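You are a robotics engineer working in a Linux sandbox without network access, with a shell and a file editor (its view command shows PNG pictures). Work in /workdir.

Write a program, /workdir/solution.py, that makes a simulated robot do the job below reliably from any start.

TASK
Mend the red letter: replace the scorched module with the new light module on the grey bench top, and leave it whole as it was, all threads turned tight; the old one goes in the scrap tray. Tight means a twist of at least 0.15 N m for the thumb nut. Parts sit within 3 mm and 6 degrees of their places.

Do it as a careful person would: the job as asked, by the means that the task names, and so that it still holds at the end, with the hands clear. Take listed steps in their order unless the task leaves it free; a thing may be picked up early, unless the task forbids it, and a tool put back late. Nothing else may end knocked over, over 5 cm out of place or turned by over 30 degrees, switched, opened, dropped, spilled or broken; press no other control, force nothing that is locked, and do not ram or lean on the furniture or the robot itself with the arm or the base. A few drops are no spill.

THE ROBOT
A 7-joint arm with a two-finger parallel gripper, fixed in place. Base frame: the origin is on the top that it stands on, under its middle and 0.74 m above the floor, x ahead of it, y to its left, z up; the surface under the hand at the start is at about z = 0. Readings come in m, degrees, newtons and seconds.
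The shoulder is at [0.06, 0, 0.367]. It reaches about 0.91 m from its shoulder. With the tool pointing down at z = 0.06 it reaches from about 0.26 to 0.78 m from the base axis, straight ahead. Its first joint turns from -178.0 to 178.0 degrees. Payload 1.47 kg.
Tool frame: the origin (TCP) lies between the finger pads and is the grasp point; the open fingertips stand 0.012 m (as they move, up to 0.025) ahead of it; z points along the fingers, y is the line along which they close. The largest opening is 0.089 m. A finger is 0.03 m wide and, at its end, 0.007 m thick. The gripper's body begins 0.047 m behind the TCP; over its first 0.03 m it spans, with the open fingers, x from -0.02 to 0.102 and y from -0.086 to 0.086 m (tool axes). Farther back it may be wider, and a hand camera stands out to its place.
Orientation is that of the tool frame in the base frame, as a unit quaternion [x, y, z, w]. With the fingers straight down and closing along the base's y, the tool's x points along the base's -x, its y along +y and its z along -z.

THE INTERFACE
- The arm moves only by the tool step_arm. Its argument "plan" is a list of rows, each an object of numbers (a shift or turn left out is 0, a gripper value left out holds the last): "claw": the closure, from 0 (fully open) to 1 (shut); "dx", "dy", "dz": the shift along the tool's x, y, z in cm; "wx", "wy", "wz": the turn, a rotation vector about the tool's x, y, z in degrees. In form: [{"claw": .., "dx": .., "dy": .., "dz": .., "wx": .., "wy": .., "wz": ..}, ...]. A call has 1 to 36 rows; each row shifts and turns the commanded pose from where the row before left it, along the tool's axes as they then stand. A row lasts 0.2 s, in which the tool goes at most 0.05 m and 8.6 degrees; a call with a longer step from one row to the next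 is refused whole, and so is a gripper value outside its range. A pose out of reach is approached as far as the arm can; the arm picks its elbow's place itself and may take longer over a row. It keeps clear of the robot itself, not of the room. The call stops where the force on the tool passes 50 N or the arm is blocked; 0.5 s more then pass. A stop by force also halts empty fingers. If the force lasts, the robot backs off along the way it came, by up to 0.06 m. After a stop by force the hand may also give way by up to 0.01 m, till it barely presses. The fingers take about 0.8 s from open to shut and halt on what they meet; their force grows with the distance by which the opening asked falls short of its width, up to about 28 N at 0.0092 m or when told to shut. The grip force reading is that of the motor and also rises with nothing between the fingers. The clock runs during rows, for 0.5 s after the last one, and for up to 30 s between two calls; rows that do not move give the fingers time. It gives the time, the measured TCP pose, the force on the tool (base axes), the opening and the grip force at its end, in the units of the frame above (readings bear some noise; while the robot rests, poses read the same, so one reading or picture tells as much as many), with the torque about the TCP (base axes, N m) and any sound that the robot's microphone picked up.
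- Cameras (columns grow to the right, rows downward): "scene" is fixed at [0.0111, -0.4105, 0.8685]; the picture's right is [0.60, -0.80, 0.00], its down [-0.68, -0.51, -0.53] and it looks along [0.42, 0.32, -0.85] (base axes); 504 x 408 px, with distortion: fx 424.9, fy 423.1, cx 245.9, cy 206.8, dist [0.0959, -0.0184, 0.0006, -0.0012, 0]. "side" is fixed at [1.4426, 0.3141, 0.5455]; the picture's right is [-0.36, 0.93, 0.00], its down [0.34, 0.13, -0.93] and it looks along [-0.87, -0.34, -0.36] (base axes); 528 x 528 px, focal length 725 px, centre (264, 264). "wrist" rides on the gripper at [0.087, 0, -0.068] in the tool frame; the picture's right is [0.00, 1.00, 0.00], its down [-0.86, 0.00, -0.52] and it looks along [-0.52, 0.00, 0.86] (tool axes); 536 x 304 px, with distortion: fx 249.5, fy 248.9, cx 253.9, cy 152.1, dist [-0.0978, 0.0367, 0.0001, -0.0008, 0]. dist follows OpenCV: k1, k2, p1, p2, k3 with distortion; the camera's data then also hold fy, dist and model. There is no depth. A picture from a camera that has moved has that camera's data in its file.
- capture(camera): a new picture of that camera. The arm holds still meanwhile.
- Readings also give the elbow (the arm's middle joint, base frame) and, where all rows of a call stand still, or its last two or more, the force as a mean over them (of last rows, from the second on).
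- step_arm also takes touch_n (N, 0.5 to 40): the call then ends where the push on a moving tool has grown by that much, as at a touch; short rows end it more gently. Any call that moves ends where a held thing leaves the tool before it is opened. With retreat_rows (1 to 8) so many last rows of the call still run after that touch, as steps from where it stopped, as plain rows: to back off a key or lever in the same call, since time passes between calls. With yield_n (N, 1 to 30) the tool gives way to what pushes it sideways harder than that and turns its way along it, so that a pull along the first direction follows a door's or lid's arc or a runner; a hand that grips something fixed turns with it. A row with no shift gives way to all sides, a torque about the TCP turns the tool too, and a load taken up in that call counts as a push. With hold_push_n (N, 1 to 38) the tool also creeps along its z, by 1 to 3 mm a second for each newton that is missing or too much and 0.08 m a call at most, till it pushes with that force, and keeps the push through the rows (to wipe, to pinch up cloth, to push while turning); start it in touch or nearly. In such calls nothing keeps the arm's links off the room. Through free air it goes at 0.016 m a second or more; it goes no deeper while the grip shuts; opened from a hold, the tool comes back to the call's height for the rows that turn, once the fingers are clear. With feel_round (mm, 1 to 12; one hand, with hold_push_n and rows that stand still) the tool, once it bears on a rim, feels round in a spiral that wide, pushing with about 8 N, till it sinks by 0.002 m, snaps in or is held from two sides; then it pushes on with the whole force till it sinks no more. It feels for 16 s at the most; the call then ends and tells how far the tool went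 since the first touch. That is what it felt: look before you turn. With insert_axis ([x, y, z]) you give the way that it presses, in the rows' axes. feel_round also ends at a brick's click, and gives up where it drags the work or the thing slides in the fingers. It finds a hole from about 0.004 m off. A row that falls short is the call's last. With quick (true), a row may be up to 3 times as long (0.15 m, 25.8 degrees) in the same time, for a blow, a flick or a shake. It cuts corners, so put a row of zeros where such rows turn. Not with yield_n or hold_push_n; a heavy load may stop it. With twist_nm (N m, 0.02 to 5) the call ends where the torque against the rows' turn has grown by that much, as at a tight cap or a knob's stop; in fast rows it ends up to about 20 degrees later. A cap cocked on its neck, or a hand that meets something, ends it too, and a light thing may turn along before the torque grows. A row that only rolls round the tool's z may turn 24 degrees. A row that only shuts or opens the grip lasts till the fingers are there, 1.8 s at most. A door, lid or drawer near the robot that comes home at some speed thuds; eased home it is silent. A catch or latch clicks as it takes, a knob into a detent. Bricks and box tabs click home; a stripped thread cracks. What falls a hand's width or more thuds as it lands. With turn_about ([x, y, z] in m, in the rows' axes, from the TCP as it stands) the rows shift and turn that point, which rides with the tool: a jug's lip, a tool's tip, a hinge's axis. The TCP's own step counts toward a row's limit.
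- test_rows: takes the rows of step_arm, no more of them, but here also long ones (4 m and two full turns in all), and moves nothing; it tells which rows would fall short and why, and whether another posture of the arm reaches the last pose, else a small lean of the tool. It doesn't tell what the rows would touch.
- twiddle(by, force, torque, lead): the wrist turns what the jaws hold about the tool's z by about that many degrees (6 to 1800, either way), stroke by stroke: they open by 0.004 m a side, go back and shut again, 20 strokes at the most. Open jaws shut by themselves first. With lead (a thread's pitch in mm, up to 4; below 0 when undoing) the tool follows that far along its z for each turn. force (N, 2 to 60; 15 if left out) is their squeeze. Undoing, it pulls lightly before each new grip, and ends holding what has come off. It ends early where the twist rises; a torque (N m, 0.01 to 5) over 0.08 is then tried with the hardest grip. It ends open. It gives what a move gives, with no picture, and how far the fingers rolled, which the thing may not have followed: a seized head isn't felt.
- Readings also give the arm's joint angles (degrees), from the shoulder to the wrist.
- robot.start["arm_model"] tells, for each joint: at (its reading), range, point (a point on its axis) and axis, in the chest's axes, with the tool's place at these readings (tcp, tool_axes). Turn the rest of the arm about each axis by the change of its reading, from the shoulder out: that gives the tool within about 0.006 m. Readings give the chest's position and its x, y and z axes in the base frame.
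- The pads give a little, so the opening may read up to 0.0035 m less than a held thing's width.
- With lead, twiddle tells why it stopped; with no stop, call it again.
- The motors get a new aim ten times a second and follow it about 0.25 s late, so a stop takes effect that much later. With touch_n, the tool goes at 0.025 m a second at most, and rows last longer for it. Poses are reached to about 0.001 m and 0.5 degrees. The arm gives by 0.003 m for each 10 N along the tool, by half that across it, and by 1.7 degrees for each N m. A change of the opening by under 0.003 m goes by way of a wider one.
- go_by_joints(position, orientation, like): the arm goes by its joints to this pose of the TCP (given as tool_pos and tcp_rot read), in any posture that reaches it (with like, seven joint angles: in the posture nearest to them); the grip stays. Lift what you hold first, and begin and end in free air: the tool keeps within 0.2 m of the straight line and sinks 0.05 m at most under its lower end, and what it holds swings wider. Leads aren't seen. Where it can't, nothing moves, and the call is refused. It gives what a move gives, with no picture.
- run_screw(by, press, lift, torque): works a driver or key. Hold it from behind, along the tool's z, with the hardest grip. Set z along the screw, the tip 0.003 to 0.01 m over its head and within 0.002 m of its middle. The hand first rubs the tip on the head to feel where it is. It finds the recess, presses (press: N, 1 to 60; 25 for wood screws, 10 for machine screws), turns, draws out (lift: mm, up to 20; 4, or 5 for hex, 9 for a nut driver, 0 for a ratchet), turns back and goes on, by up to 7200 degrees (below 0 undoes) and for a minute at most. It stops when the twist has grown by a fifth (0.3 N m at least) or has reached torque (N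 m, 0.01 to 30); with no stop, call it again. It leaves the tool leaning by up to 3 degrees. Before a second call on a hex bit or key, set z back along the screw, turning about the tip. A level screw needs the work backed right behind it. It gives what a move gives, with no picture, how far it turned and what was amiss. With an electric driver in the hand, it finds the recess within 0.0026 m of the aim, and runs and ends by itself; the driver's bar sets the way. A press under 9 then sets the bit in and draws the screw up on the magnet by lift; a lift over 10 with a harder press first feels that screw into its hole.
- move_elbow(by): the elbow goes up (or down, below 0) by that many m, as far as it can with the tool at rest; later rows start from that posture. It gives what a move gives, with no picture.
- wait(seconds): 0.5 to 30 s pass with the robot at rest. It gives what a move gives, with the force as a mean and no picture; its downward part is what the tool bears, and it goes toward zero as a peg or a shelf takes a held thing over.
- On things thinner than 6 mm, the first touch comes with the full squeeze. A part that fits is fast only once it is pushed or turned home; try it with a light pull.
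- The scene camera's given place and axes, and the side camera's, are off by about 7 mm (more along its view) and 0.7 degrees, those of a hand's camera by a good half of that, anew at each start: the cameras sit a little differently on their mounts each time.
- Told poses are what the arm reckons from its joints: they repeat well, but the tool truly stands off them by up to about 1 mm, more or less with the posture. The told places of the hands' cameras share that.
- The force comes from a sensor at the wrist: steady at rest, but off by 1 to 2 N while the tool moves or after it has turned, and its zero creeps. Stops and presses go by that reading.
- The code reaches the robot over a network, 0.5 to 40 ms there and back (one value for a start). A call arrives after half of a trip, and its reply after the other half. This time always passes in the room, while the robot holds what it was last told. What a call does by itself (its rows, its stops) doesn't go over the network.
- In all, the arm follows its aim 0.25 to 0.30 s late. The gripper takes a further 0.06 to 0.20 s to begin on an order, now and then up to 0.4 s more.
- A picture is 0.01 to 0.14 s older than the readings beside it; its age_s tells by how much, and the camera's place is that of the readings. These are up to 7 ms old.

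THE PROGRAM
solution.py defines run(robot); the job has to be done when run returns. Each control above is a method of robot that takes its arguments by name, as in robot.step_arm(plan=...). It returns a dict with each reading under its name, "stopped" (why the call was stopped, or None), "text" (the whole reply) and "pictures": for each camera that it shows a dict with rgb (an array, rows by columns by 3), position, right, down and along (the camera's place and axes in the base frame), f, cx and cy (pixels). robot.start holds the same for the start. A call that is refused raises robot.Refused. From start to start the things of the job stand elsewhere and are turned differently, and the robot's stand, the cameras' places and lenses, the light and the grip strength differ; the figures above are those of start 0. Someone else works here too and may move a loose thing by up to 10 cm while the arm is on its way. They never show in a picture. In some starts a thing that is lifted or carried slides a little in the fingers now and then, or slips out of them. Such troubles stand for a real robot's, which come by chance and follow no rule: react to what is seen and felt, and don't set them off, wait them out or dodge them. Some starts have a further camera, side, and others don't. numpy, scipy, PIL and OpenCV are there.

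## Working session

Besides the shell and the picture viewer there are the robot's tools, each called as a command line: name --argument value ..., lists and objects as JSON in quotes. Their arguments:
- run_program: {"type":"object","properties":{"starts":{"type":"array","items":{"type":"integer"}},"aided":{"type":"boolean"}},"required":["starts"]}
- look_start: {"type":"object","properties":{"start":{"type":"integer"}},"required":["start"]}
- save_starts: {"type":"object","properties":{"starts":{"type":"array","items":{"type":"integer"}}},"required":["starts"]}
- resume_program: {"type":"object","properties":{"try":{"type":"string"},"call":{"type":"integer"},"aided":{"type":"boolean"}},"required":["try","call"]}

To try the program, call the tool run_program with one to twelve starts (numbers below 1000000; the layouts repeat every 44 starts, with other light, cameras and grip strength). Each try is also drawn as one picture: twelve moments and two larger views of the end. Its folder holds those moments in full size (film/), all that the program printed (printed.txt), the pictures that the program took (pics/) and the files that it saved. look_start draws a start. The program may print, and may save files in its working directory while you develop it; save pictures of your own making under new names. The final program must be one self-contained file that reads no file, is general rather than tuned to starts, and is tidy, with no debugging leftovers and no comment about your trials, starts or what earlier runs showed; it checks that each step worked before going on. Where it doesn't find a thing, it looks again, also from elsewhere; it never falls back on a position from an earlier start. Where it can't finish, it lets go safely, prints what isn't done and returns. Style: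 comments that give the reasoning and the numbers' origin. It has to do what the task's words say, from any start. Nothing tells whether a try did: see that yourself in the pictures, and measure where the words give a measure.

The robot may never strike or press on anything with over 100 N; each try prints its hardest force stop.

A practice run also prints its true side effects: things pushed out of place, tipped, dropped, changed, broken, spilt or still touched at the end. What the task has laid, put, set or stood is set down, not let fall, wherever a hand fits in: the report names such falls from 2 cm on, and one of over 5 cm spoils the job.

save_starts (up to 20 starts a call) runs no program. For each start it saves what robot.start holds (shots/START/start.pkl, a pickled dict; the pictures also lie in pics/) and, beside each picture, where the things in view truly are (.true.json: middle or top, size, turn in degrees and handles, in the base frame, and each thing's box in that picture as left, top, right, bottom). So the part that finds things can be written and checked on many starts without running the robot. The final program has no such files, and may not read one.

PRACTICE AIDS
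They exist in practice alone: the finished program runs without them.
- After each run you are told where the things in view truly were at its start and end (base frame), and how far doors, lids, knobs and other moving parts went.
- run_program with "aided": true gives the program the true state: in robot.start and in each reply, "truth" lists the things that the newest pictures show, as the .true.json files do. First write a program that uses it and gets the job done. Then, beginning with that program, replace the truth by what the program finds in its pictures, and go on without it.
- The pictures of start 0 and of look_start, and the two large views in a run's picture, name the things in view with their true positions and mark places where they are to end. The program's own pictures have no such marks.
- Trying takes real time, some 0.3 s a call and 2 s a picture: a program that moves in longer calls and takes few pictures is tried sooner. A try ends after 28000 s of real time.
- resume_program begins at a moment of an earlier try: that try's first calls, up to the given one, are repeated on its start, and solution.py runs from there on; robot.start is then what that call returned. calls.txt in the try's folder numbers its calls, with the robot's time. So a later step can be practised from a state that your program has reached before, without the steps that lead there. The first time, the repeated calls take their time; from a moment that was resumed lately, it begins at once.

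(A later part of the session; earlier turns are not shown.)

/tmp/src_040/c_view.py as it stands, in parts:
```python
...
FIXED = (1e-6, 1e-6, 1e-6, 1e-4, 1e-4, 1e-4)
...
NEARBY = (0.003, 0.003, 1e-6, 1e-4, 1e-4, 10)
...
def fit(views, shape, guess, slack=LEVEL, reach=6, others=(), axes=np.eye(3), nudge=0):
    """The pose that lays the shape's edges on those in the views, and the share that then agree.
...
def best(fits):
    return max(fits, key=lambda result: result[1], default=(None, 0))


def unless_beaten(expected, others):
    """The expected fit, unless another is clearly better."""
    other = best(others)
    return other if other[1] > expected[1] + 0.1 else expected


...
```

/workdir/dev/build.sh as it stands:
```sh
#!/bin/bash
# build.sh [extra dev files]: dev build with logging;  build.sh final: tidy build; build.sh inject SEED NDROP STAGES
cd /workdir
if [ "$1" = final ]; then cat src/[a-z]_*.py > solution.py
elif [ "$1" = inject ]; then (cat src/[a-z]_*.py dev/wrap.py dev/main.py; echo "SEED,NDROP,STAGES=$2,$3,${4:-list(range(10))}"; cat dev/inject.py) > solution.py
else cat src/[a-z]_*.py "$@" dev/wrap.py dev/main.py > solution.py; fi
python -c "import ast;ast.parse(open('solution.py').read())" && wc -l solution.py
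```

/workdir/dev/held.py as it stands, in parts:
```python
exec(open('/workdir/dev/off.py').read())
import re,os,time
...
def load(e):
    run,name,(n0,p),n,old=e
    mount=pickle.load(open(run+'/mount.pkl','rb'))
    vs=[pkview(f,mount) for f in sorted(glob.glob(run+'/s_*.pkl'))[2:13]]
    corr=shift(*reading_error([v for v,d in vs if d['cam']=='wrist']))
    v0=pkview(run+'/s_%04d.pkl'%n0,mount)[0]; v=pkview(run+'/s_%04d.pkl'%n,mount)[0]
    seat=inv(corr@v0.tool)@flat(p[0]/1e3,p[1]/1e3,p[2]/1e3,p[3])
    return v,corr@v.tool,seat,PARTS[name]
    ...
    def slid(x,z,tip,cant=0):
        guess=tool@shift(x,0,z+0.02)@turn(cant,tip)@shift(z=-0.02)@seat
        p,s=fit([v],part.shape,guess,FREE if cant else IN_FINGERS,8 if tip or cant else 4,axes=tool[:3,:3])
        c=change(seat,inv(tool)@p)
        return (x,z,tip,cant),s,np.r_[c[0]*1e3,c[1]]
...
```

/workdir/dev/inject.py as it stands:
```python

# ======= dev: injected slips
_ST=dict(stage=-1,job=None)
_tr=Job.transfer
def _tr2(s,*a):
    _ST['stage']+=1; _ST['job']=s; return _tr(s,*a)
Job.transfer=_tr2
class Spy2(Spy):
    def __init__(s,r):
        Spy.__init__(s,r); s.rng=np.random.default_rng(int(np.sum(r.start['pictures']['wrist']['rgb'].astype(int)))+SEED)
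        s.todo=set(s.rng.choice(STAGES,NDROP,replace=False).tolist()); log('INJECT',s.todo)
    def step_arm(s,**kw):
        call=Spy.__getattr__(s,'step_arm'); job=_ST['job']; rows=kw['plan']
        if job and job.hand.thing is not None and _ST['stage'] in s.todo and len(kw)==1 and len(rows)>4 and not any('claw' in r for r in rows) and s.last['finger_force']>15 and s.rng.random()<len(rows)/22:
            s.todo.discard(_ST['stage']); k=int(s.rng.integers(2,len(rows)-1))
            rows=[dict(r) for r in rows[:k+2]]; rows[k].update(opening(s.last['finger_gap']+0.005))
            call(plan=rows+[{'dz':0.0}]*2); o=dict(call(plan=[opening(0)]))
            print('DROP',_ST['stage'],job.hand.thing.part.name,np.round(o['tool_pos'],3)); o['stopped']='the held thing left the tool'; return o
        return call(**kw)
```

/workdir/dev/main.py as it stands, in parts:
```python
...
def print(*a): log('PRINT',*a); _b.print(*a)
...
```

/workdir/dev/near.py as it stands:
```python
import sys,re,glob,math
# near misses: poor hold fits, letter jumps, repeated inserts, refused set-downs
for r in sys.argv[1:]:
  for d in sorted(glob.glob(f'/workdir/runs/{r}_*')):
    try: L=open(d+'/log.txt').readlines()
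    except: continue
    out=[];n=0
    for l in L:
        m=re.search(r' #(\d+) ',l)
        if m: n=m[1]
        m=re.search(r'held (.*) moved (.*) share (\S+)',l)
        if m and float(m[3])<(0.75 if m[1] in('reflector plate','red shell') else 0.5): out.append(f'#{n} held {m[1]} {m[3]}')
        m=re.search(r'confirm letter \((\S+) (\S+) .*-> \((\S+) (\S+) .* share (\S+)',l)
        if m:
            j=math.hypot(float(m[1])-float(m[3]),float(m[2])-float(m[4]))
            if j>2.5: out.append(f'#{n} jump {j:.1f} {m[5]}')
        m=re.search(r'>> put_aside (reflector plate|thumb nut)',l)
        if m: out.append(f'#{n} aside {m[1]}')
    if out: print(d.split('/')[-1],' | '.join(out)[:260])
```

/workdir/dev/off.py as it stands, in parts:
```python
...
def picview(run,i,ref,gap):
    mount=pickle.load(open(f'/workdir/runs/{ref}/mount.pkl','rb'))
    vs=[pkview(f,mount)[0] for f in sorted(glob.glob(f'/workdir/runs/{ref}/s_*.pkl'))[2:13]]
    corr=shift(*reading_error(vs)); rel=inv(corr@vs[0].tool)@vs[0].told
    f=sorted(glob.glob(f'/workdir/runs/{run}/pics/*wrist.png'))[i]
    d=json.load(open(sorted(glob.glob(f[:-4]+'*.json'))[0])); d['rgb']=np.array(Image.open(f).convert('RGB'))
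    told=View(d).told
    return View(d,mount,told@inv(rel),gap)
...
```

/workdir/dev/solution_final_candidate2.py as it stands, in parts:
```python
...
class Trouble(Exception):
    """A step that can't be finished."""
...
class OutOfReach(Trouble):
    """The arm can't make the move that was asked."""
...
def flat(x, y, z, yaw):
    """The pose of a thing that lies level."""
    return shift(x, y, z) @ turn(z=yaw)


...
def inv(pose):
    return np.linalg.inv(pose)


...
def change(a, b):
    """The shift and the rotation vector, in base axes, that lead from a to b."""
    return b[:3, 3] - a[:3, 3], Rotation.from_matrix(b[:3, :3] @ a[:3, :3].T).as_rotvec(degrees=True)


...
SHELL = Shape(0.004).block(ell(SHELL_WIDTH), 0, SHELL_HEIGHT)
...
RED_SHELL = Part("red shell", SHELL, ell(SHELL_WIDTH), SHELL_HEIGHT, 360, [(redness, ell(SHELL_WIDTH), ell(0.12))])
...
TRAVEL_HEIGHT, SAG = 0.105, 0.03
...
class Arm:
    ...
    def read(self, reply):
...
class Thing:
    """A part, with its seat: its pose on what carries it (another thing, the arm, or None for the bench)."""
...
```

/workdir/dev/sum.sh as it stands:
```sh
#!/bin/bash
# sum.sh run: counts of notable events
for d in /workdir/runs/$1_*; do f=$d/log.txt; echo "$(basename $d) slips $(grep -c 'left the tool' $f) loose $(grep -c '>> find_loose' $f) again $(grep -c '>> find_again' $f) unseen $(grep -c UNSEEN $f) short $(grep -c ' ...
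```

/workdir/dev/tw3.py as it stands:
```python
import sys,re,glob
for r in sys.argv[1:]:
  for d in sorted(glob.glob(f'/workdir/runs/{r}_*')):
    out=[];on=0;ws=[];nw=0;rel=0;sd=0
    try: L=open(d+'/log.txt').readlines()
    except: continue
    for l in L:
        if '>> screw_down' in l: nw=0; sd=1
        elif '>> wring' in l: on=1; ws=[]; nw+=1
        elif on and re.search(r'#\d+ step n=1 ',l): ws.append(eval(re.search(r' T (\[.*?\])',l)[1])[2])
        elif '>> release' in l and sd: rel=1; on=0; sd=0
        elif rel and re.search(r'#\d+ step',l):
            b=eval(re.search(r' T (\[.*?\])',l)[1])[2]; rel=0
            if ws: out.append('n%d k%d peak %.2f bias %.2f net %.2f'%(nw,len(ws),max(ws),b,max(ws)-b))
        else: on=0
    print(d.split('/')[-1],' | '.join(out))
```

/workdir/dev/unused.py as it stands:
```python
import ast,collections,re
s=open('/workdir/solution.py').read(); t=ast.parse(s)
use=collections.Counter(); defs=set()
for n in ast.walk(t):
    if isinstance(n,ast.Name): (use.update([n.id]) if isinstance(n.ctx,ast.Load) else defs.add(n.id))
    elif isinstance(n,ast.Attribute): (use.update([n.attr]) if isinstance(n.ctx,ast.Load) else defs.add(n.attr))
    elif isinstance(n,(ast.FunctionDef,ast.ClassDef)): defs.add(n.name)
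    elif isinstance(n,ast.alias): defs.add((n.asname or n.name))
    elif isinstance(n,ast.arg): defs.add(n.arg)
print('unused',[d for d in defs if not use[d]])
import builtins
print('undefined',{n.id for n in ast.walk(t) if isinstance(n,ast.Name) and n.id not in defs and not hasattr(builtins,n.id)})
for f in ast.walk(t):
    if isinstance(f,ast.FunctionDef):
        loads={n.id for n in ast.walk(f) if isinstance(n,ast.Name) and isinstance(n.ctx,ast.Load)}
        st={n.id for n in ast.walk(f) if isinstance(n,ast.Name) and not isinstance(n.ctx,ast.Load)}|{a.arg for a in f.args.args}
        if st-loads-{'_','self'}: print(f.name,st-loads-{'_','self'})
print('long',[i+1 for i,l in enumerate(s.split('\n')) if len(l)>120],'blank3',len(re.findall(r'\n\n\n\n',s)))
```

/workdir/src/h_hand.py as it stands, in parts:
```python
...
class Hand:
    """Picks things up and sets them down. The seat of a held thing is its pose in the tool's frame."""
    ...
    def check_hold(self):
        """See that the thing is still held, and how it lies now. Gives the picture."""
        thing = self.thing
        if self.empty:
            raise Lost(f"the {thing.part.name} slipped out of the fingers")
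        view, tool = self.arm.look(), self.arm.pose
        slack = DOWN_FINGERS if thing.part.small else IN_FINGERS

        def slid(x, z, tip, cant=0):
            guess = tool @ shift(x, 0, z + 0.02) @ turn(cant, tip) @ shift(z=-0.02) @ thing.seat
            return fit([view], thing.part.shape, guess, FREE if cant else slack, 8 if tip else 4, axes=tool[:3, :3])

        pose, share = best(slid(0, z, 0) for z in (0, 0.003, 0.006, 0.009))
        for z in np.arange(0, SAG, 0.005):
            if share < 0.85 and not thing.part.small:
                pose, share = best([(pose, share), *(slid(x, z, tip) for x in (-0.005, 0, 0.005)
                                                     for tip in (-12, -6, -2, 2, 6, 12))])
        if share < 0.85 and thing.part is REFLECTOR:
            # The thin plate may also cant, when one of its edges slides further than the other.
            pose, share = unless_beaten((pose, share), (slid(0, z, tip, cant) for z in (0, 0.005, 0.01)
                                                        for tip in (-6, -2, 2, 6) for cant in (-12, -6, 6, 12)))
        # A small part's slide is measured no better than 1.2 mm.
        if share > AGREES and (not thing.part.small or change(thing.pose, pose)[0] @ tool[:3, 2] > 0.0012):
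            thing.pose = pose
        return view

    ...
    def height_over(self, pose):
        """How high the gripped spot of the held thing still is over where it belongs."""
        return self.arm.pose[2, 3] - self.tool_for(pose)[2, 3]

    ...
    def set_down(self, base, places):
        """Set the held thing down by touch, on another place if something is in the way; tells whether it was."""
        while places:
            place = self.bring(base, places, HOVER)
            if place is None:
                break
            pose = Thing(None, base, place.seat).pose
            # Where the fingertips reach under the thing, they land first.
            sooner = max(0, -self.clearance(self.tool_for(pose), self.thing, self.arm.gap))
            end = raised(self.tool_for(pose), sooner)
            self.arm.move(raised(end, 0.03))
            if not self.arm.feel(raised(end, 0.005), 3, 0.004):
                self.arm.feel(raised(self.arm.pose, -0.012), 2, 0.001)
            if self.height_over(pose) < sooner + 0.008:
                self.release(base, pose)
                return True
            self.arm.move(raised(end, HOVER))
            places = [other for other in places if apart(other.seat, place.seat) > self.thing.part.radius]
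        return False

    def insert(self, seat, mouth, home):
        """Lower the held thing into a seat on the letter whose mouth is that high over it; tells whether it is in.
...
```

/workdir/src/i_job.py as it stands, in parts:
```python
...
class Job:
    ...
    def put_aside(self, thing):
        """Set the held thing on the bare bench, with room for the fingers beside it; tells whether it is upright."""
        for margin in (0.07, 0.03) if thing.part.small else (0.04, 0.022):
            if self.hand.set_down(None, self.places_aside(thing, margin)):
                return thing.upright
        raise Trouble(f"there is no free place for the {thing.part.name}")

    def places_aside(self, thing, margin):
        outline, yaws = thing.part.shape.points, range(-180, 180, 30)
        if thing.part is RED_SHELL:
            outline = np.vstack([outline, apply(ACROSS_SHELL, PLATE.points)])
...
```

```bash
cd /workdir && python - <<'E'
import re
s=open('src/h_hand.py').read()
a=s.index("        pose, share = best(slid(0, z, 0) for z in (0, 0.003, 0.006, 0.009))")
b=s.index("        # A small part's slide is measured no better")
s=s[:a]+'''        slides = np.arange(0, 0.01 if thing.part.small else SAG, 0.003)
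        pose, share = best(slid(0, z, 0) for z in slides)
        # Shell and plate may also tip between the pads, or cant when one side slides further than the other.
        tipped = (slid(x, z, tip) for z in slides[::2] for x in (-0.005, 0, 0.005) for tip in (-12, -6, -2, 2, 6, 12))
        canted = (slid(0, z, tip, cant) for z in slides[::2] for tip in (-6, -2, 2, 6) for cant in (-12, -6, 6, 12))
        for others in (tipped, canted):
            if share < 0.95 and not thing.part.small:
                pose, share = unless_beaten((pose, share), others, 0.05)
'''+s[b:]
s=s.replace('''        """Set the held thing down by touch, on another place if something is in the way; tells whether it was."""
        while places:''','''        """Set the held thing down by touch, on another place if something is in the way; tells whether it was."""
        early = np.inf
        while places:''')
s=s.replace('''            if self.height_over(pose) < sooner + 0.008:
''','''            before, early = early, self.height_over(pose) - sooner
            # If it lands just as early as on the last place, nothing is in the way: it hangs lower than was seen.
            if early < 0.008 or abs(early - before) < 0.003:
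''')
open('src/h_hand.py','w').write(s)
s=open('src/c_view.py').read()
s=s.replace('''def unless_beaten(expected, others):
    """The expected fit, unless another is clearly better."""
    other = best(others)
    return other if other[1] > expected[1] + 0.1 else expected''','''def unless_beaten(expected, others, lead=0.1):
    """The expected fit, unless another is clearly better."""
    other = best(others)
    return other if other[1] > expected[1] + lead else expected''')
open('src/c_view.py','w').write(s)
s=open('src/i_job.py').read()
s=s.replace('''            if self.hand.set_down(None, self.places_aside(thing, margin)):
                return thing.upright
        raise Trouble(f"there is no free place for the {thing.part.name}")''','''            try:
                if self.hand.set_down(None, self.places_aside(thing, margin)):
                    return thing.upright
            except OutOfReach:
                if self.hand.thing is not thing:
                    raise
        raise OutOfReach(f"the arm reaches no free place for the {thing.part.name}")''')
open('src/i_job.py','w').write(s)
E
cat > /tmp/t4.py <<'E'
import sys; sys.path.insert(0,'/workdir/dev')
from held import *
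from types import SimpleNamespace as NS
def test(v,tool,seat,part):
    arm=NS(pose=tool,gap=0.05,look=lambda:v); h=Hand(arm,None,None); h.thing=Thing(part,arm,seat)
    t=time.time(); h.check_hold(); c=change(seat,h.thing.seat)
    return np.round(np.r_[c[0]*1e3,c[1]],1),'%.2f'%fit([v],part.shape,h.thing.pose,FIXED,2)[1],'%.1fs'%(time.time()-t)
run,ref='043_start44014','044_start44014'
v0=picview(run,-3,ref,0.056); seat=inv(v0.tool)@fit([v0],SHELL,flat(0.3059,-0.3148,0.010,-179.8),NEARBY,8)[0]
for i in (-2,-1):
    v=picview(run,i,ref,0.058); print(run,*test(v,v.tool,seat,RED_SHELL))
res=sorted(pickle.load(open('/tmp/held0.pkl','rb'))+pickle.load(open('/tmp/held1.pkl','rb')),key=lambda r:(r[0][1],r[0][0],r[0][3]))
for e,r,_ in res:
    A=max(r[:10],key=lambda x:x[1])
    if A[1]<0.92 or abs(A[2][2])>9 or '038' in e[0]: print(e[0][14:],e[1][:5],e[3],*test(*load(e)),'| old',e[4][6:50])
E
OMP_NUM_THREADS=1 python /tmp/t4.py
```

```text
043_start44014 [ 0.4  3.2 11.7 -6.2  0.7  0. ] 1.00 3.0s
043_start44014 [ 0.6  2.9 11.5 -5.8  0.9  0.1] 0.99 2.9s
028_start283 red s 166 [ 4.5  2.5 17.1 -6.5  7.4  0.9] 0.98 2.7s | old [ 4.3 -0.5 13.4] [-0.8  6.7  1.1] share 0.83
028_start283 red s 173 [ 5.2  1.6 16.8 -5.5  8.7  1.1] 0.99 2.8s | old [0.6 0.1 0.9] [-0.6  0.8  0.5] share 0.85 (6
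028_start283 red s 343 [ 0.3  0.  24.9 -0.5  0.6  0.1] 1.00 0.2s | old [ 0.3  0.  24.9] [-0.5  0.6  0.1] share 1.00
028_start299 red s 347 [ 0.6  3.3 12.  -6.6  1.   0.3] 0.99 3.0s | old [ 0.7 -0.   8.4] [-0.5  0.2  0.7] share 0.82
030_start363 red s 157 [-1.5  3.9 13.3 -7.4 -2.2 -0.1] 1.00 2.8s | old [-0.8 -0.2  8.5] [-0.4 -2.3  0.4] share 0.85
030_start363 red s 164 [-1.2  3.6 12.8 -7.  -1.8 -0.1] 1.00 2.8s | old [ 0.   0.2 -0.2] [-0.1  0.2 -0. ] share 0.85
030_start363 red s 171 [-1.2  1.4 12.2 -3.6 -1.7 -0.1] 0.99 2.5s | old [ 0.6 -0.2  1.5] [-0.   0.3 -0.3] share 0.87
030_start366 red s 293 [-0.7  1.  -0.3  0.  -2.1  0. ] 0.82 2.0s | old [-1.5  0.5 -4. ] [-0.1 -4.5 -0.1] share 0.89
030_start366 red s 299 [ 3.   0.2 -0.6 -0.1 -0.1  0.1] 1.00 1.1s | old [0.4 0.4 0.1] [-0.1  0.1  0.1] share 0.91 (5
030_start366 red s 306 [ 3.3  0.3 -0.9 -0.2 -0.4  0.2] 1.00 1.1s | old [ 4.3 -0.2  3.1] [-0.1  4.   0.1] share 1.00
031_start375 red s 339 [-0.5 -0.  -1.3  0.  -0.6  0. ] 0.98 1.2s | old [ 0.4 -0.  -0.5] [-0.1  0.5 -0.2] share 0.89
031_start377 red s 348 [-0.1 -0.1 -1.  -0.  -0.6  0.3] 0.91 2.1s | old [-0.2 -0.  -0.6] [-0.2 -0.3  0.2] share 0.90
032_start377 red s 485 [ 0.2  0.3  0.2 -0.6  0.9 -0.5] 0.95 2.1s | old [ 0.5 -0.2  0. ] [-0.1  1.  -0.1] share 0.87
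034_start418 red s 368 [ 0.5 -1.5 -2.2  0.7 -1.   1.1] 0.97 2.0s | old [ 0.7 -0.5 -0.5] [-0.1  0.3  0.4] share 0.87
035_start512 red s 221 [ 0.5  0.2 19.1  0.2 -0.2  0.1] 1.00 0.1s | old [ 0.5  0.2 19.1] [ 0.2 -0.2  0.1] share 1.00
035_start527 red s 200 [ 0.7 -0.3 14.4  0.1  0.1 -0. ] 1.00 0.1s | old [ 0.7 -0.4 14.4] [ 0.1  0.1 -0. ] share 1.00
040_start19038 red s 164 [ 0.1 -0.3 -0.3 -0.1 -0.1 -0.1] 1.00 0.1s | old [ 0.1 -0.2 -0.3] [-0.1 -0.1 -0.1] share 1.00
040_start19038 red s 289 [-0.2  0.  -0.1 -0.2 -0.  -0.1] 1.00 0.1s | old [-0.2  0.  -0.1] [-0.2 -0.  -0.1] share 1.00
042_start26011 red s 292 [ 0.4  0.1 13.6 -0.2  0.1 -0.1] 1.00 0.1s | old [ 0.4  0.2 13.6] [-0.2  0.1 -0.1] share 1.00
042_start28023 red s 160 [-0.2  0.3  5.1 -0.1 -0.   0.2] 0.89 2.1s | old [-0.2  0.3  5.1] [-0.1 -0.1  0.2] share 0.89
042_start34040 red s 398 [ 0.4 -0.2 -0.8 -0.   0.  -0.2] 0.90 2.2s | old [ 0.5 -0.2 -0.8] [-0.   0.1 -0.2] share 0.90
044_start44014 red s 276 [-0.1 -0.2 17.2 -0.1 -0.  -0.3] 1.00 0.1s | old [-3.6  0.3 13.5] [-0.  -4.9 -0.3] share 0.85
044_start44014 red s 282 [-0.4 -0.1 17.4  0.1 -0.3 -0.3] 1.00 0.1s | old [ 3.2 -0.4  4. ] [0.  4.7 0. ] share 1.00 (5
026_start248 refle 846 [ 0.1 -0.1 -0.1  0.1 -0.2  0.1] 0.89 2.1s | old [ 0.8 -0.6 -0.1] [ 0.1 -0.2  0.1] share 0.89
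028_start304 refle 315 [ 0.3  0.5 -1.   0.4  0.  -0.1] 1.00 2.4s | old [ 0.1 -0.9 -1.5] [ 0.3 -0.1 -0. ] share 0.92
028_start307 refle 334 [ 0.3 -0.5 -0.4 -0.  -0.1  0.1] 0.92 2.4s | old [-0.8  0.1 -0.4] [ 0.  -0.1  0.1] share 0.92
028_start336 refle 345 [ 0.1 -0.1 -0.2  0.   0.1  0.1] 0.92 2.9s | old [-0.3 -0.6 -0.2] [0.  0.1 0.1] share 0.91 (2
030_start292 refle 366 [ 1.1  0.  -1.1  0.3  0.3 -0.1] 0.96 1.6s | old [ 1.6  0.5 -0.8] [0.3 0.1 0. ] share 0.89 (2
030_start362 refle 256 [ 0.7 -0.5 -0.8  0.1  0.3 -0. ] 0.90 2.0s | old [ 0.5  0.9 -0.8] [ 0.2  0.3 -0. ] share 0.90
031_start378 refle 178 [ 0.9 -0.4 -1.3  0.2  0.5 -0.3] 0.91 1.9s | old [ 1.  -0.4 -1.3] [ 0.2  0.5 -0.3] share 0.91
031_start378 refle 252 [ 0.1  0.1 -0.9  0.1 -0.1  0.1] 0.92 1.9s | old [ 0.1  0.2 -0.9] [ 0.1 -0.1  0.2] share 0.92
032_start357 refle 390 [ 0.3 -0.1 -1.3  0.3 -0.   0. ] 0.91 2.0s | old [ 0.2 -0.2 -1.3] [ 0.3 -0.  -0. ] share 0.91
032_start363 refle 331 [ 0.3 -0.1 -0.3  0.1  0.1 -0. ] 0.91 2.0s | old [ 0.3 -0.1 -0.4] [ 0.1  0.1 -0. ] share 0.91
034_start424 refle 244 [ 0.6 -0.2 -1.2  0.3 -0.  -0. ] 0.98 1.1s | old [ 0.1 -0.2 -0.8] [0.1 0.  0. ] share 0.88 (4
035_start484 refle 314 [ 0.6  0.3 -1.2  0.3  0.1 -0. ] 0.91 2.0s | old [ 0.6  0.2 -1.2] [ 0.3  0.1 -0. ] share 0.90
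040_start19038 refle 190 [ 0.5 -0.1 -0.4  0.1  0.2  0. ] 0.99 0.1s | old [ 0.5 -0.1 -0.4] [0.1 0.2 0. ] share 0.99 (4
040_start19038 refle 265 [ 0.6  0.3 -0.5 -0.  -0.1  0. ] 0.97 0.1s | old [ 0.6  0.3 -0.5] [-0.  -0.1  0. ] share 0.97
040_start23039 refle 269 [ 0.1 -0.3 -0.2 -0.1  0.2  0.1] 0.88 2.0s | old [ 0.1 -0.4 -0.1] [-0.1  0.2  0. ] share 0.87
042_start25004 refle 256 [ 0.4  0.  -0.7  0.1  0.   0. ] 0.90 2.0s | old [ 0.3  0.1 -0.7] [0.1 0.  0. ] share 0.89 (2
042_start26011 refle 174 [ 0.2  1.  13.1 -8.8  1.8 -0.5] 0.97 2.1s | old [ 0.2  1.  13.1] [-8.8  1.8 -0.5] share 0.97
042_start26011 refle 268 [ 0.  -0.  -0.4  0.1 -0.1  0. ] 0.92 2.1s | old [ 0.1 -0.  -0.4] [ 0.1 -0.1  0. ] share 0.92
042_start31042 refle 414 [-2.7 -0.3  2.2  0.1  0.1 -0.1] 1.00 1.2s | old [-2.7 -0.3  2.2] [ 0.1  0.1 -0.1] share 0.99
```

```bash
cd /workdir && dev/build.sh final && python dev/unused.py; dev/build.sh && python -c "
want=[0,5,8,15,19,21,23,24,26,27,30,32]
print([next(s for s in range(k*1000,k*1000+44) if s%44==w) for k,w in zip(range(49,61),want)])"; df -h /workdir | tail -1
```

```text
2229 solution.py
unused ['_', '__init__', 'run']
undefined {'trouble', 'further'}
long [] blank3 0
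2314 solution.py
[49016, 50033, 51004, 52023, 53039, 54009, 55023, 56036, 57006, 58019, 59034, 60004]
/dev/vda        252G   14G   68G  17% /
```

run_program --starts '[49016,50033,51004,52023,53039,54009,55023,56036,57006,58019,59034,60004]'

```text
start 49016: the program ran to its end; ended at 855 s after 470 calls; force stops 0; side effects: none; picture: runs/045_start49016/film.png
truly, at the start (base frame, m): light module middle [0.039, -0.155, 0.008], turned 50.0 degrees; letter shell middle [0.306, -0.165, 0.03], turned 180.0 degrees; thumb nut middle [0.354, -0.247, 0.057], turned 180.0 degrees; thumb nut middle [0.252, -0.091, 0.057], turned 180.0 degrees; scrap tray top [0.66, -0.089, 0.004], turned -144.0 degrees; leaflet middle [0.363, -0.426, 0.133], turned 180.0 degrees; letter plaque middle [0.307, -0.165, 0.03], turned 180.0 degrees
truly, at the end (base frame, m): light module middle [0.354, -0.147, 0.021], turned -91.0 degrees; letter shell middle [0.306, -0.163, 0.03], turned 179.0 degrees; thumb nut middle [0.352, -0.246, 0.057], turned 75.0 degrees; thumb nut middle [0.253, -0.089, 0.057], turned -47.0 degrees; scorched module middle [0.661, -0.088, 0.012], turned -143.0 degrees; scrap tray top [0.66, -0.089, 0.004], turned -144.0 degrees; letter plaque middle [0.307, -0.164, 0.03], turned 179.0 degrees; leaflet middle [0.363, -0.426, 0.133], turned 180.0 degrees; scrap tray middle [0.66, -0.089, 0.013], turned -144.0 degrees
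The letter is mended.

start 50033: the program ran to its end; ended at 928 s after 547 calls; force stops 0; side effects: none; picture: runs/045_start50033/film.png
truly, at the start (base frame, m): light module middle [-0.008, -0.287, 0.008], turned 179.0 degrees; letter shell middle [0.206, -0.265, 0.03], turned 180.0 degrees; thumb nut middle [0.254, -0.347, 0.057], turned 180.0 degrees; thumb nut middle [0.152, -0.191, 0.057], turned 180.0 degrees; scrap tray top [0.491, -0.133, 0.004], turned 147.0 degrees; leaflet middle [0.172, -0.527, 0.133], turned 178.0 degrees; letter plaque middle [0.207, -0.265, 0.03], turned 180.0 degrees
truly, at the end (base frame, m): light module middle [0.254, -0.248, 0.021], turned -90.0 degrees; letter shell middle [0.207, -0.266, 0.03], turned 180.0 degrees; thumb nut middle [0.255, -0.347, 0.057], turned 73.0 degrees; thumb nut middle [0.152, -0.191, 0.057], turned 10.0 degrees; scorched module middle [0.492, -0.134, 0.012], turned -122.0 degrees; scrap tray top [0.491, -0.133, 0.004], turned 147.0 degrees; letter plaque middle [0.208, -0.265, 0.03], turned -180.0 degrees; leaflet middle [0.172, -0.527, 0.133], turned 178.0 degrees; scrap tray middle [0.491, -0.133, 0.013], turned 147.0 degrees
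The letter is mended.

start 51004: the program ran to its end; ended at 837 s after 476 calls; force stops 0; side effects: none; picture: runs/045_start51004/film.png
truly, at the start (base frame, m): light module middle [0.255, 0.148, 0.008], turned -89.0 degrees; letter shell middle [0.315, 0.356, 0.03], turned -90.0 degrees; thumb nut middle [0.397, 0.404, 0.057], turned -90.0 degrees; thumb nut middle [0.241, 0.302, 0.057], turned -90.0 degrees; scrap tray top [0.323, 0.564, 0.004], turned -51.0 degrees; letter plaque middle [0.315, 0.358, 0.03], turned -90.0 degrees; leaflet middle [0.597, 0.374, 0.133], turned -89.0 degrees
truly, at the end (base frame, m): light module middle [0.297, 0.403, 0.021], turned 0.0 degrees; letter shell middle [0.316, 0.355, 0.03], turned -90.0 degrees; thumb nut middle [0.398, 0.403, 0.057], turned 172.0 degrees; thumb nut middle [0.242, 0.3, 0.057], turned 136.0 degrees; scorched module middle [0.324, 0.564, 0.012], turned -21.0 degrees; scrap tray top [0.323, 0.564, 0.004], turned -51.0 degrees; letter plaque middle [0.316, 0.356, 0.03], turned -90.0 degrees; scrap tray middle [0.323, 0.564, 0.013], turned -51.0 degrees; leaflet middle [0.597, 0.374, 0.133], turned -89.0 degrees
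The letter is mended.

start 52023: the program ran to its end; ended at 740 s after 406 calls; force stops 0; side effects: none; picture: runs/045_start52023/film.png
truly, at the start (base frame, m): light module middle [0.346, -0.13, 0.008], turned -143.0 degrees; letter shell middle [0.474, 0.029, 0.03], turned -135.0 degrees; thumb nut middle [0.566, 0.005, 0.057], turned -135.0 degrees; thumb nut middle [0.384, 0.043, 0.057], turned -135.0 degrees; scrap tray top [0.623, 0.333, 0.004], turned -111.0 degrees; letter plaque middle [0.476, 0.03, 0.03], turned -135.0 degrees
truly, at the end (base frame, m): light module middle [0.496, 0.074, 0.021], turned -45.0 degrees; letter shell middle [0.474, 0.027, 0.03], turned -135.0 degrees; thumb nut middle [0.566, 0.003, 0.057], turned 118.0 degrees; thumb nut middle [0.383, 0.042, 0.057], turned 107.0 degrees; scorched module middle [0.624, 0.334, 0.012], turned -126.0 degrees; scrap tray top [0.623, 0.333, 0.004], turned -111.0 degrees; letter plaque middle [0.475, 0.029, 0.03], turned -135.0 degrees; leaflet middle [0.626, -0.188, 0.133], turned -136.0 degrees; scrap tray middle [0.623, 0.333, 0.013], turned -111.0 degrees
The letter is mended.

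start 53039: the program ran to its end; ended at 848 s after 491 calls; force stops 0; side effects: none; picture: runs/045_start53039/film.png
truly, at the start (base frame, m): light module middle [-0.012, -0.158, 0.008], turned 169.0 degrees; letter shell middle [0.206, -0.315, 0.03], turned -180.0 degrees; thumb nut middle [0.254, -0.397, 0.057], turned 180.0 degrees; thumb nut middle [0.152, -0.241, 0.057], turned 180.0 degrees; scrap tray top [0.435, -0.325, 0.004], turned 156.0 degrees; leaflet middle [0.195, -0.596, 0.133], turned 179.0 degrees; letter plaque middle [0.208, -0.315, 0.03], turned -180.0 degrees
truly, at the end (base frame, m): light module middle [0.251, -0.296, 0.021], turned 90.0 degrees; letter shell middle [0.202, -0.313, 0.03], turned 180.0 degrees; thumb nut middle [0.251, -0.395, 0.057], turned 76.0 degrees; thumb nut middle [0.149, -0.239, 0.057], turned 77.0 degrees; scorched module middle [0.435, -0.325, 0.012], turned -112.0 degrees; scrap tray top [0.435, -0.325, 0.004], turned 156.0 degrees; letter plaque middle [0.205, -0.313, 0.03], turned 180.0 degrees; scrap tray middle [0.435, -0.325, 0.013], turned 156.0 degrees; leaflet middle [0.195, -0.596, 0.133], turned 179.0 degrees
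The letter is mended.

start 54009: the program ran to its end; ended at 1246 s after 660 calls; force stops 0; side effects: none; picture: runs/045_start54009/film.png
truly, at the start (base frame, m): light module middle [0.052, -0.292, 0.008], turned -138.0 degrees; letter shell middle [0.256, -0.265, 0.03], turned 180.0 degrees; thumb nut middle [0.304, -0.347, 0.057], turned 180.0 degrees; thumb nut middle [0.202, -0.191, 0.057], turned 180.0 degrees; scrap tray top [0.567, -0.108, 0.004], turned 166.0 degrees; scrap tray middle [0.567, -0.108, 0.013], turned 166.0 degrees; letter plaque middle [0.257, -0.265, 0.03], turned 180.0 degrees
truly, at the end (base frame, m): light module middle [0.297, -0.257, 0.021], turned -95.0 degrees; letter shell middle [0.247, -0.27, 0.03], turned 175.0 degrees; thumb nut middle [0.288, -0.356, 0.057], turned 68.0 degrees; thumb nut middle [0.2, -0.191, 0.057], turned 110.0 degrees; scorched module middle [0.568, -0.111, 0.012], turned -133.0 degrees; scrap tray top [0.567, -0.108, 0.004], turned 166.0 degrees; letter plaque middle [0.249, -0.27, 0.03], turned 175.0 degrees; leaflet middle [0.229, -0.521, 0.133], turned 177.0 degrees; scrap tray middle [0.567, -0.108, 0.013], turned 166.0 degrees
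The letter is mended.

start 55023: the program ran to its end; ended at 970 s after 534 calls; force stops 0; side effects: none; picture: runs/045_start55023/film.png
truly, at the start (base frame, m): light module middle [-0.024, -0.25, 0.008], turned 39.0 degrees; letter shell middle [0.156, -0.265, 0.03], turned 180.0 degrees; thumb nut middle [0.204, -0.347, 0.057], turned 180.0 degrees; thumb nut middle [0.102, -0.191, 0.057], turned 180.0 degrees; scrap tray top [0.368, -0.189, 0.004], turned 142.0 degrees; leaflet middle [0.18, -0.536, 0.133], turned 179.0 degrees; letter plaque middle [0.157, -0.265, 0.03], turned 180.0 degrees; scrap tray middle [0.368, -0.189, 0.013], turned 142.0 degrees
truly, at the end (base frame, m): light module middle [0.203, -0.244, 0.021], turned 90.0 degrees; letter shell middle [0.156, -0.263, 0.03], turned -180.0 degrees; thumb nut middle [0.204, -0.343, 0.057], turned -74.0 degrees; thumb nut middle [0.101, -0.188, 0.057], turned -160.0 degrees; scorched module middle [0.367, -0.19, 0.012], turned -128.0 degrees; scrap tray top [0.368, -0.189, 0.004], turned 142.0 degrees; letter plaque middle [0.157, -0.261, 0.03], turned -180.0 degrees; scrap tray middle [0.368, -0.189, 0.013], turned 142.0 degrees; leaflet middle [0.18, -0.536, 0.133], turned 179.0 degrees
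The letter is mended.

start 56036: the program ran to its end; ended at 865 s after 486 calls; force stops 0; side effects: none; picture: runs/045_start56036/film.png
truly, at the start (base frame, m): light module middle [-0.011, -0.225, 0.008], turned -152.0 degrees; letter shell middle [0.256, -0.215, 0.03], turned 180.0 degrees; thumb nut middle [0.304, -0.297, 0.057], turned 180.0 degrees; thumb nut middle [0.202, -0.141, 0.057], turned 180.0 degrees; scrap tray top [0.519, -0.172, 0.004], turned -171.0 degrees; scrap tray middle [0.519, -0.172, 0.013], turned -171.0 degrees; letter plaque middle [0.257, -0.215, 0.03], turned 180.0 degrees; leaflet middle [0.248, -0.475, 0.133], turned -173.0 degrees
truly, at the end (base frame, m): light module middle [0.304, -0.197, 0.021], turned -90.0 degrees; letter shell middle [0.256, -0.215, 0.03], turned 180.0 degrees; thumb nut middle [0.304, -0.297, 0.057], turned -165.0 degrees; thumb nut middle [0.202, -0.141, 0.057], turned 106.0 degrees; scorched module middle [0.518, -0.172, 0.012], turned -81.0 degrees; scrap tray top [0.519, -0.172, 0.004], turned -171.0 degrees; letter plaque middle [0.258, -0.215, 0.03], turned 180.0 degrees; leaflet middle [0.248, -0.475, 0.133], turned -173.0 degrees; scrap tray middle [0.519, -0.172, 0.013], turned -171.0 degrees
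The letter is mended.

start 57006: the program ran to its end; ended at 861 s after 462 calls; force stops 0; side effects: none; picture: runs/045_start57006/film.png
truly, at the start (base frame, m): light module middle [0.042, -0.283, 0.008], turned 0.0 degrees; letter shell middle [0.256, -0.315, 0.03], turned -180.0 degrees; thumb nut middle [0.304, -0.397, 0.057], turned 180.0 degrees; thumb nut middle [0.202, -0.241, 0.057], turned 180.0 degrees; scrap tray top [0.587, -0.2, 0.004], turned 157.0 degrees; leaflet middle [0.253, -0.577, 0.133], turned 178.0 degrees; letter plaque middle [0.258, -0.315, 0.03], turned -180.0 degrees
truly, at the end (base frame, m): light module middle [0.304, -0.298, 0.021], turned 90.0 degrees; letter shell middle [0.256, -0.316, 0.03], turned -180.0 degrees; thumb nut middle [0.304, -0.398, 0.057], turned 84.0 degrees; thumb nut middle [0.203, -0.242, 0.057], turned 15.0 degrees; scorched module middle [0.587, -0.201, 0.012], turned -52.0 degrees; scrap tray top [0.587, -0.2, 0.004], turned 157.0 degrees; letter plaque middle [0.258, -0.316, 0.03], turned 180.0 degrees; leaflet middle [0.253, -0.577, 0.133], turned 178.0 degrees; scrap tray middle [0.587, -0.2, 0.013], turned 157.0 degrees
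The letter is mended.

start 58019: the program ran to its end; ended at 838 s after 460 calls; force stops 0; side effects: none; picture: runs/045_start58019/film.png
truly, at the start (base frame, m): light module middle [0.381, 0.028, 0.008], turned -35.0 degrees; letter shell middle [0.306, -0.215, 0.03], turned 180.0 degrees; thumb nut middle [0.354, -0.297, 0.057], turned 180.0 degrees; thumb nut middle [0.252, -0.141, 0.057], turned 180.0 degrees; scrap tray top [0.576, -0.112, 0.004], turned 156.0 degrees; letter plaque middle [0.307, -0.215, 0.03], turned 180.0 degrees; leaflet middle [0.377, -0.492, 0.133], turned 178.0 degrees; scrap tray middle [0.576, -0.112, 0.013], turned 156.0 degrees
truly, at the end (base frame, m): light module middle [0.352, -0.197, 0.021], turned -90.0 degrees; letter shell middle [0.304, -0.215, 0.03], turned 180.0 degrees; thumb nut middle [0.351, -0.297, 0.057], turned 81.0 degrees; thumb nut middle [0.25, -0.141, 0.057], turned 100.0 degrees; scorched module middle [0.575, -0.112, 0.012], turned -114.0 degrees; scrap tray top [0.576, -0.112, 0.004], turned 156.0 degrees; letter plaque middle [0.305, -0.215, 0.03], turned 180.0 degrees; leaflet middle [0.377, -0.492, 0.133], turned 178.0 degrees; scrap tray middle [0.576, -0.112, 0.013], turned 156.0 degrees
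The letter is mended.

start 59034: the program ran to its end; ended at 787 s after 437 calls; force stops 0; side effects: none; picture: runs/045_start59034/film.png
truly, at the start (base frame, m): light module middle [-0.038, -0.383, 0.008], turned 175.0 degrees; letter shell middle [0.156, -0.315, 0.03], turned 180.0 degrees; thumb nut middle [0.204, -0.397, 0.057], turned 180.0 degrees; thumb nut middle [0.102, -0.241, 0.057], turned 180.0 degrees; scrap tray top [0.443, -0.159, 0.004], turned -165.0 degrees; leaflet middle [0.155, -0.568, 0.133], turned -177.0 degrees; letter plaque middle [0.157, -0.315, 0.03], turned 180.0 degrees
truly, at the end (base frame, m): light module middle [0.204, -0.295, 0.021], turned 91.0 degrees; letter shell middle [0.156, -0.314, 0.03], turned -180.0 degrees; thumb nut middle [0.205, -0.395, 0.057], turned 76.0 degrees; thumb nut middle [0.102, -0.24, 0.057], turned 12.0 degrees; scorched module middle [0.444, -0.158, 0.012], turned -76.0 degrees; scrap tray top [0.443, -0.159, 0.004], turned -165.0 degrees; letter plaque middle [0.158, -0.314, 0.03], turned -179.0 degrees; leaflet middle [0.155, -0.568, 0.133], turned -177.0 degrees; scrap tray middle [0.443, -0.159, 0.013], turned -165.0 degrees
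The letter is mended.

start 60004: the program ran to its end; ended at 928 s after 538 calls; force stops 0; side effects: none; picture: runs/045_start60004/film.png
truly, at the start (base frame, m): light module middle [0.308, 0.045, 0.008], turned -79.0 degrees; letter shell middle [0.256, -0.215, 0.03], turned 180.0 degrees; thumb nut middle [0.304, -0.297, 0.057], turned 180.0 degrees; thumb nut middle [0.202, -0.141, 0.057], turned 180.0 degrees; scrap tray top [0.5, -0.136, 0.004], turned -146.0 degrees; leaflet middle [0.191, -0.476, 0.133], turned -178.0 degrees; letter plaque middle [0.257, -0.215, 0.03], turned 180.0 degrees
truly, at the end (base frame, m): light module middle [0.303, -0.197, 0.021], turned -90.0 degrees; letter shell middle [0.256, -0.215, 0.03], turned 180.0 degrees; thumb nut middle [0.303, -0.297, 0.057], turned 77.0 degrees; thumb nut middle [0.202, -0.14, 0.057], turned 164.0 degrees; scorched module middle [0.502, -0.136, 0.012], turned -56.0 degrees; scrap tray top [0.5, -0.136, 0.004], turned -146.0 degrees; letter plaque middle [0.257, -0.215, 0.03], turned 180.0 degrees; leaflet middle [0.191, -0.476, 0.133], turned -178.0 degrees; scrap tray middle [0.5, -0.136, 0.013], turned -146.0 degrees
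The letter is mended.
```

```bash
cd /workdir && dev/sum.sh 045; python dev/tw3.py 045; python dev/near.py 045; grep -n "FOUND\|UNSEEN\|held\|>> transfer\|left the tool\|confirm letter\|>> let_go" runs/045_start54009/log.txt | cut -c1-170
```

```text
045_start49016 slips 0 loose 1 again 0 unseen 1 short 0 refused 0 fetch 10 insert 5 rub 2 heard  maxF 5
045_start50033 slips 0 loose 0 again 1 unseen 1 short 0 refused 0 fetch 11 insert 5 rub 0 heard  maxF 7
045_start51004 slips 1 loose 1 again 1 unseen 2 short 0 refused 0 fetch 12 insert 5 rub 1 heard  maxF 5
045_start52023 slips 0 loose 0 again 0 unseen 0 short 0 refused 0 fetch 10 insert 5 rub 3 heard  maxF 6
045_start53039 slips 0 loose 0 again 1 unseen 2 short 0 refused 0 fetch 11 insert 5 rub 1 heard  maxF 12
045_start54009 slips 0 loose 1 again 0 unseen 2 short 0 refused 0 fetch 11 insert 6 rub 5 heard  maxF 19
045_start55023 slips 0 loose 0 again 0 unseen 0 short 0 refused 1 fetch 10 insert 5 rub 1 heard  maxF 11
045_start56036 slips 0 loose 0 again 0 unseen 0 short 0 refused 0 fetch 10 insert 5 rub 1 heard  maxF 6
045_start57006 slips 0 loose 1 again 2 unseen 3 short 0 refused 0 fetch 11 insert 5 rub 2 heard  maxF 4
045_start58019 slips 1 loose 1 again 0 unseen 0 short 0 refused 0 fetch 11 insert 5 rub 1 heard  maxF 16
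045_start59034 slips 0 loose 0 again 0 unseen 0 short 0 refused 0 fetch 10 insert 5 rub 3 heard  maxF 6
045_start60004 slips 0 loose 0 again 0 unseen 0 short 0 refused 1 fetch 10 insert 5 rub 1 heard  maxF 7
045_start49016 n1 k12 peak 0.30 bias 0.00 net 0.30 | n1 k12 peak 0.25 bias 0.00 net 0.25
045_start50033 n1 k13 peak 0.33 bias 0.01 net 0.32 | n1 k8 peak 0.27 bias 0.01 net 0.26
045_start51004 n1 k10 peak 0.30 bias -0.01 net 0.31 | n1 k12 peak 0.26 bias 0.00 net 0.26
045_start52023 n1 k13 peak 0.34 bias 0.00 net 0.34 | n1 k6 peak 0.25 bias 0.00 net 0.25
045_start53039 n1 k12 peak 0.32 bias 0.00 net 0.32 | n1 k11 peak 0.26 bias 0.01 net 0.25
045_start54009 n1 k3 peak 0.29 bias -0.02 net 0.31 | n1 k11 peak 0.23 bias 0.01 net 0.22 | n1 k9 peak 0.28 bias 0.00 net 0.28
045_start55023 n1 k11 peak 0.25 bias 0.00 net 0.25 | n1 k10 peak 0.27 bias 0.00 net 0.27
045_start56036 n1 k12 peak 0.27 bias 0.01 net 0.26 | n1 k12 peak 0.25 bias 0.00 net 0.25
045_start57006 n1 k9 peak 0.30 bias 0.00 net 0.30 | n1 k12 peak 0.27 bias -0.01 net 0.28
045_start58019 n1 k10 peak 0.27 bias 0.00 net 0.27 | n1 k14 peak 0.32 bias -0.02 net 0.34
045_start59034 n1 k12 peak 0.30 bias 0.00 net 0.30 | n1 k13 peak 0.29 bias 0.00 net 0.29
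045_start60004 n1 k11 peak 0.28 bias 0.01 net 0.27 | n1 k12 peak 0.28 bias 0.01 net 0.27
045_start49016 #232 held light module 0.40
045_start51004 #149 held thumb nut 0.38
045_start52023 #68 held thumb nut 0.34 | #117 held thumb nut 0.25
045_start53039 #91 held thumb nut 0.28 | #145 held thumb nut 0.31
045_start54009 #613 jump 4.0 0.78
045_start57006 #123 held thumb nut 0.41
045_start60004 #68 held thumb nut 0.34
87:59 >> transfer thumb nut(304.8 -349.2 50.0 y-179.9 t0.0) letter(256.6 -267.0 -0.0 y-179.9 t0.0)
138:238    held thumb nut moved [0. 0. 0.] [0. 0. 0.] share 1.00 (232.2 -328.0 50.3 y0.2 t0.3) true
139:238    confirm letter (256.6 -267.0 -0.0 y-179.9 t0.0) -> (256.1 -265.8 -0.0 y-179.7 t0.0) share 1.00 
147:247    confirm letter (256.1 -265.8 -0.0 y-179.7 t0.0) -> (256.0 -266.1 -0.0 y-179.7 t0.0) share 1.00 
159:250 >> transfer thumb nut(202.0 -192.7 50.0 y-179.7 t0.0) letter(256.4 -266.4 0.0 y-179.7 t0.0)
215:470    held thumb nut moved [0. 0. 0.] [0. 0. 0.] share 0.88 (191.8 -291.1 50.2 y-44.7 t0.1) true
216:470    confirm letter (256.4 -266.4 0.0 y-179.7 t0.0) -> (257.4 -265.7 0.0 y-179.5 t0.0) share 0.94 
224:480    confirm letter (257.4 -265.7 0.0 y-179.5 t0.0) -> (257.4 -265.9 0.0 y-179.6 t0.0) share 0.92 
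256:506 >> transfer red shell(257.3 -266.8 10.0 y-179.5 t0.0)
286:533    held red shell moved [-0.4 -0.2  2.5] [ 0.  -0.2 -0.2] share 1.00 (497.3 -326.6 38.1 y-179.4 t0.1) true
305:547 >> transfer reflector plate(257.3 -266.4 24.0 y-179.6 t0.0) red shell(497.8 -327.5 0.0 y-179.4 t0.0)
331:575    held reflector plate moved [ 0.6  0.1 -0.1] [-0.1 -0.1 -0. ] share 0.99 (508.6 -281.1 79.8 y15.8 t0.2) true
364:592 >> transfer scorched module(304.9 -248.2 13.0 y-89.5 t0.0) scrap tray(567.3 -111.8 0.0 y166.4 t0.0)
393:609    held scorched module moved [0. 0. 0.] [0. 0. 0.] share 0.85 (566.9 -111.7 44.2 y-133.2 t0.2) true
417:628 >> transfer light module(52.0 -292.9 -0.0 y41.8 t0.0) letter(257.1 -266.6 -0.0 y-179.5 t0.0)
448:649    held light module moved [0. 0. 0.] [0. 0. 0.] share 0.91 (304.9 -246.7 38.2 y90.6 t0.3) true
449:649    confirm letter (257.1 -266.6 -0.0 y-179.5 t0.0) -> (256.8 -266.6 -0.0 y-179.5 t0.0) share 0.97 
462:660    confirm letter (256.8 -266.6 -0.0 y-179.5 t0.0) -> (256.9 -266.7 -0.0 y-179.6 t0.0) share 0.96 
475:664 >> transfer reflector plate(509.6 -279.5 40.0 y15.8 t0.0) letter(256.9 -266.7 -0.0 y-179.5 t0.0)
504:692    held reflector plate moved [ 0.2 -0.3 -1.1] [0.1 0.  0.1] share 0.93 (256.4 -266.5 90.7 y-179.6 t0.2) true
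505:692    confirm letter (256.9 -266.7 -0.0 y-179.5 t0.0) -> (256.6 -266.8 -0.0 y-179.5 t0.0) share 1.00 
513:712    held reflector plate moved [-0.1  0.4  0. ] [ 0.2 -0.2  0. ] share 1.00 (256.7 -267.1 24.9 y-179.6 t0.1) true
518:717    confirm letter (256.6 -266.8 -0.0 y-179.5 t0.0) -> (256.4 -266.9 -0.0 y-179.6 t0.0) share 0.98 
533:722 >> transfer red shell(497.9 -326.5 0.0 y-179.4 t0.0) letter(256.7 -266.6 -0.0 y-179.6 t0.0)
559:740    held red shell moved [-0.4 -0.4 -1.2] [-0.3 -0.5  0. ] share 1.00 (256.7 -267.6 89.8 y-179.4 t0.6) true
560:740    confirm letter (256.7 -266.6 -0.0 y-179.6 t0.0) -> (256.6 -267.3 -0.0 y-179.5 t0.0) share 1.00 
573:779    held red shell moved [ 0.3 -0.2 -0.5] [ 0.1 -0.   0.1] share 1.00 (256.2 -267.5 10.9 y-179.7 t0.4) true
578:784    confirm letter (256.6 -267.3 -0.0 y-179.5 t0.0) -> (256.2 -267.1 -0.0 y-179.6 t0.0) share 1.00 
591:788 >> transfer thumb nut(232.0 -327.5 10.0 y0.2 t0.0) letter(255.7 -266.6 -0.0 y-179.8 t0.0)
616:807    held thumb nut moved [0. 0. 0.] [0. 0. 0.] share 0.97 (303.6 -348.9 80.4 y0.3 t0.1) true
617:807    confirm letter (255.7 -266.6 -0.0 y-179.8 t0.0) -> (255.5 -266.4 -0.0 y-179.6 t0.0) share 1.00 
660:1021    confirm letter (255.5 -266.4 -0.0 y-179.6 t0.0) -> (255.8 -267.1 -0.0 y-179.6 t0.0) share 1.00 
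672:1026 >> transfer thumb nut(192.3 -292.6 10.0 y-44.6 t0.0) letter(256.9 -267.3 -0.0 y-179.6 t0.0)
699:1057    held thumb nut moved [0. 0. 0.] [0. 0. 0.] share 0.97 (202.5 -193.9 81.5 y15.6 t0.1) true
700:1057    confirm letter (256.9 -267.3 -0.0 y-179.6 t0.0) -> (257.4 -267.4 -0.0 y-179.5 t0.0) share 0.99 
873:1745    confirm letter (257.4 -267.4 -0.0 y-179.5 t0.0) -> (257.4 -267.4 -0.0 y-179.5 t0.0) share 0.29 UNSEEN
883:1748    confirm thumb nut (195.5 -191.3 50.0 y174.9 t0.0) -> (195.5 -191.3 50.0 y174.9 t0.0) share 0.34 UNSEEN
917:1775    FOUND thumb nut (201.1 -191.4 50.1 y3.3 t0.0) tilt 0 mid [ 201.11 -191.44   57.15]
981:1920    held thumb nut moved [ 0.  -0.1  3.6] [-0. -0. -0.] share 0.94 (197.9 -192.0 77.5 y175.0 t0.4) true
982:1920    confirm letter (244.4 -269.7 -0.0 y174.8 t0.0) -> (248.4 -270.1 -0.0 y175.2 t0.0) share 0.78 
1032:2141    confirm letter (248.4 -270.1 -0.0 y175.2 t0.0) -> (247.9 -271.6 -0.0 y174.9 t0.0) share 1.00 
```

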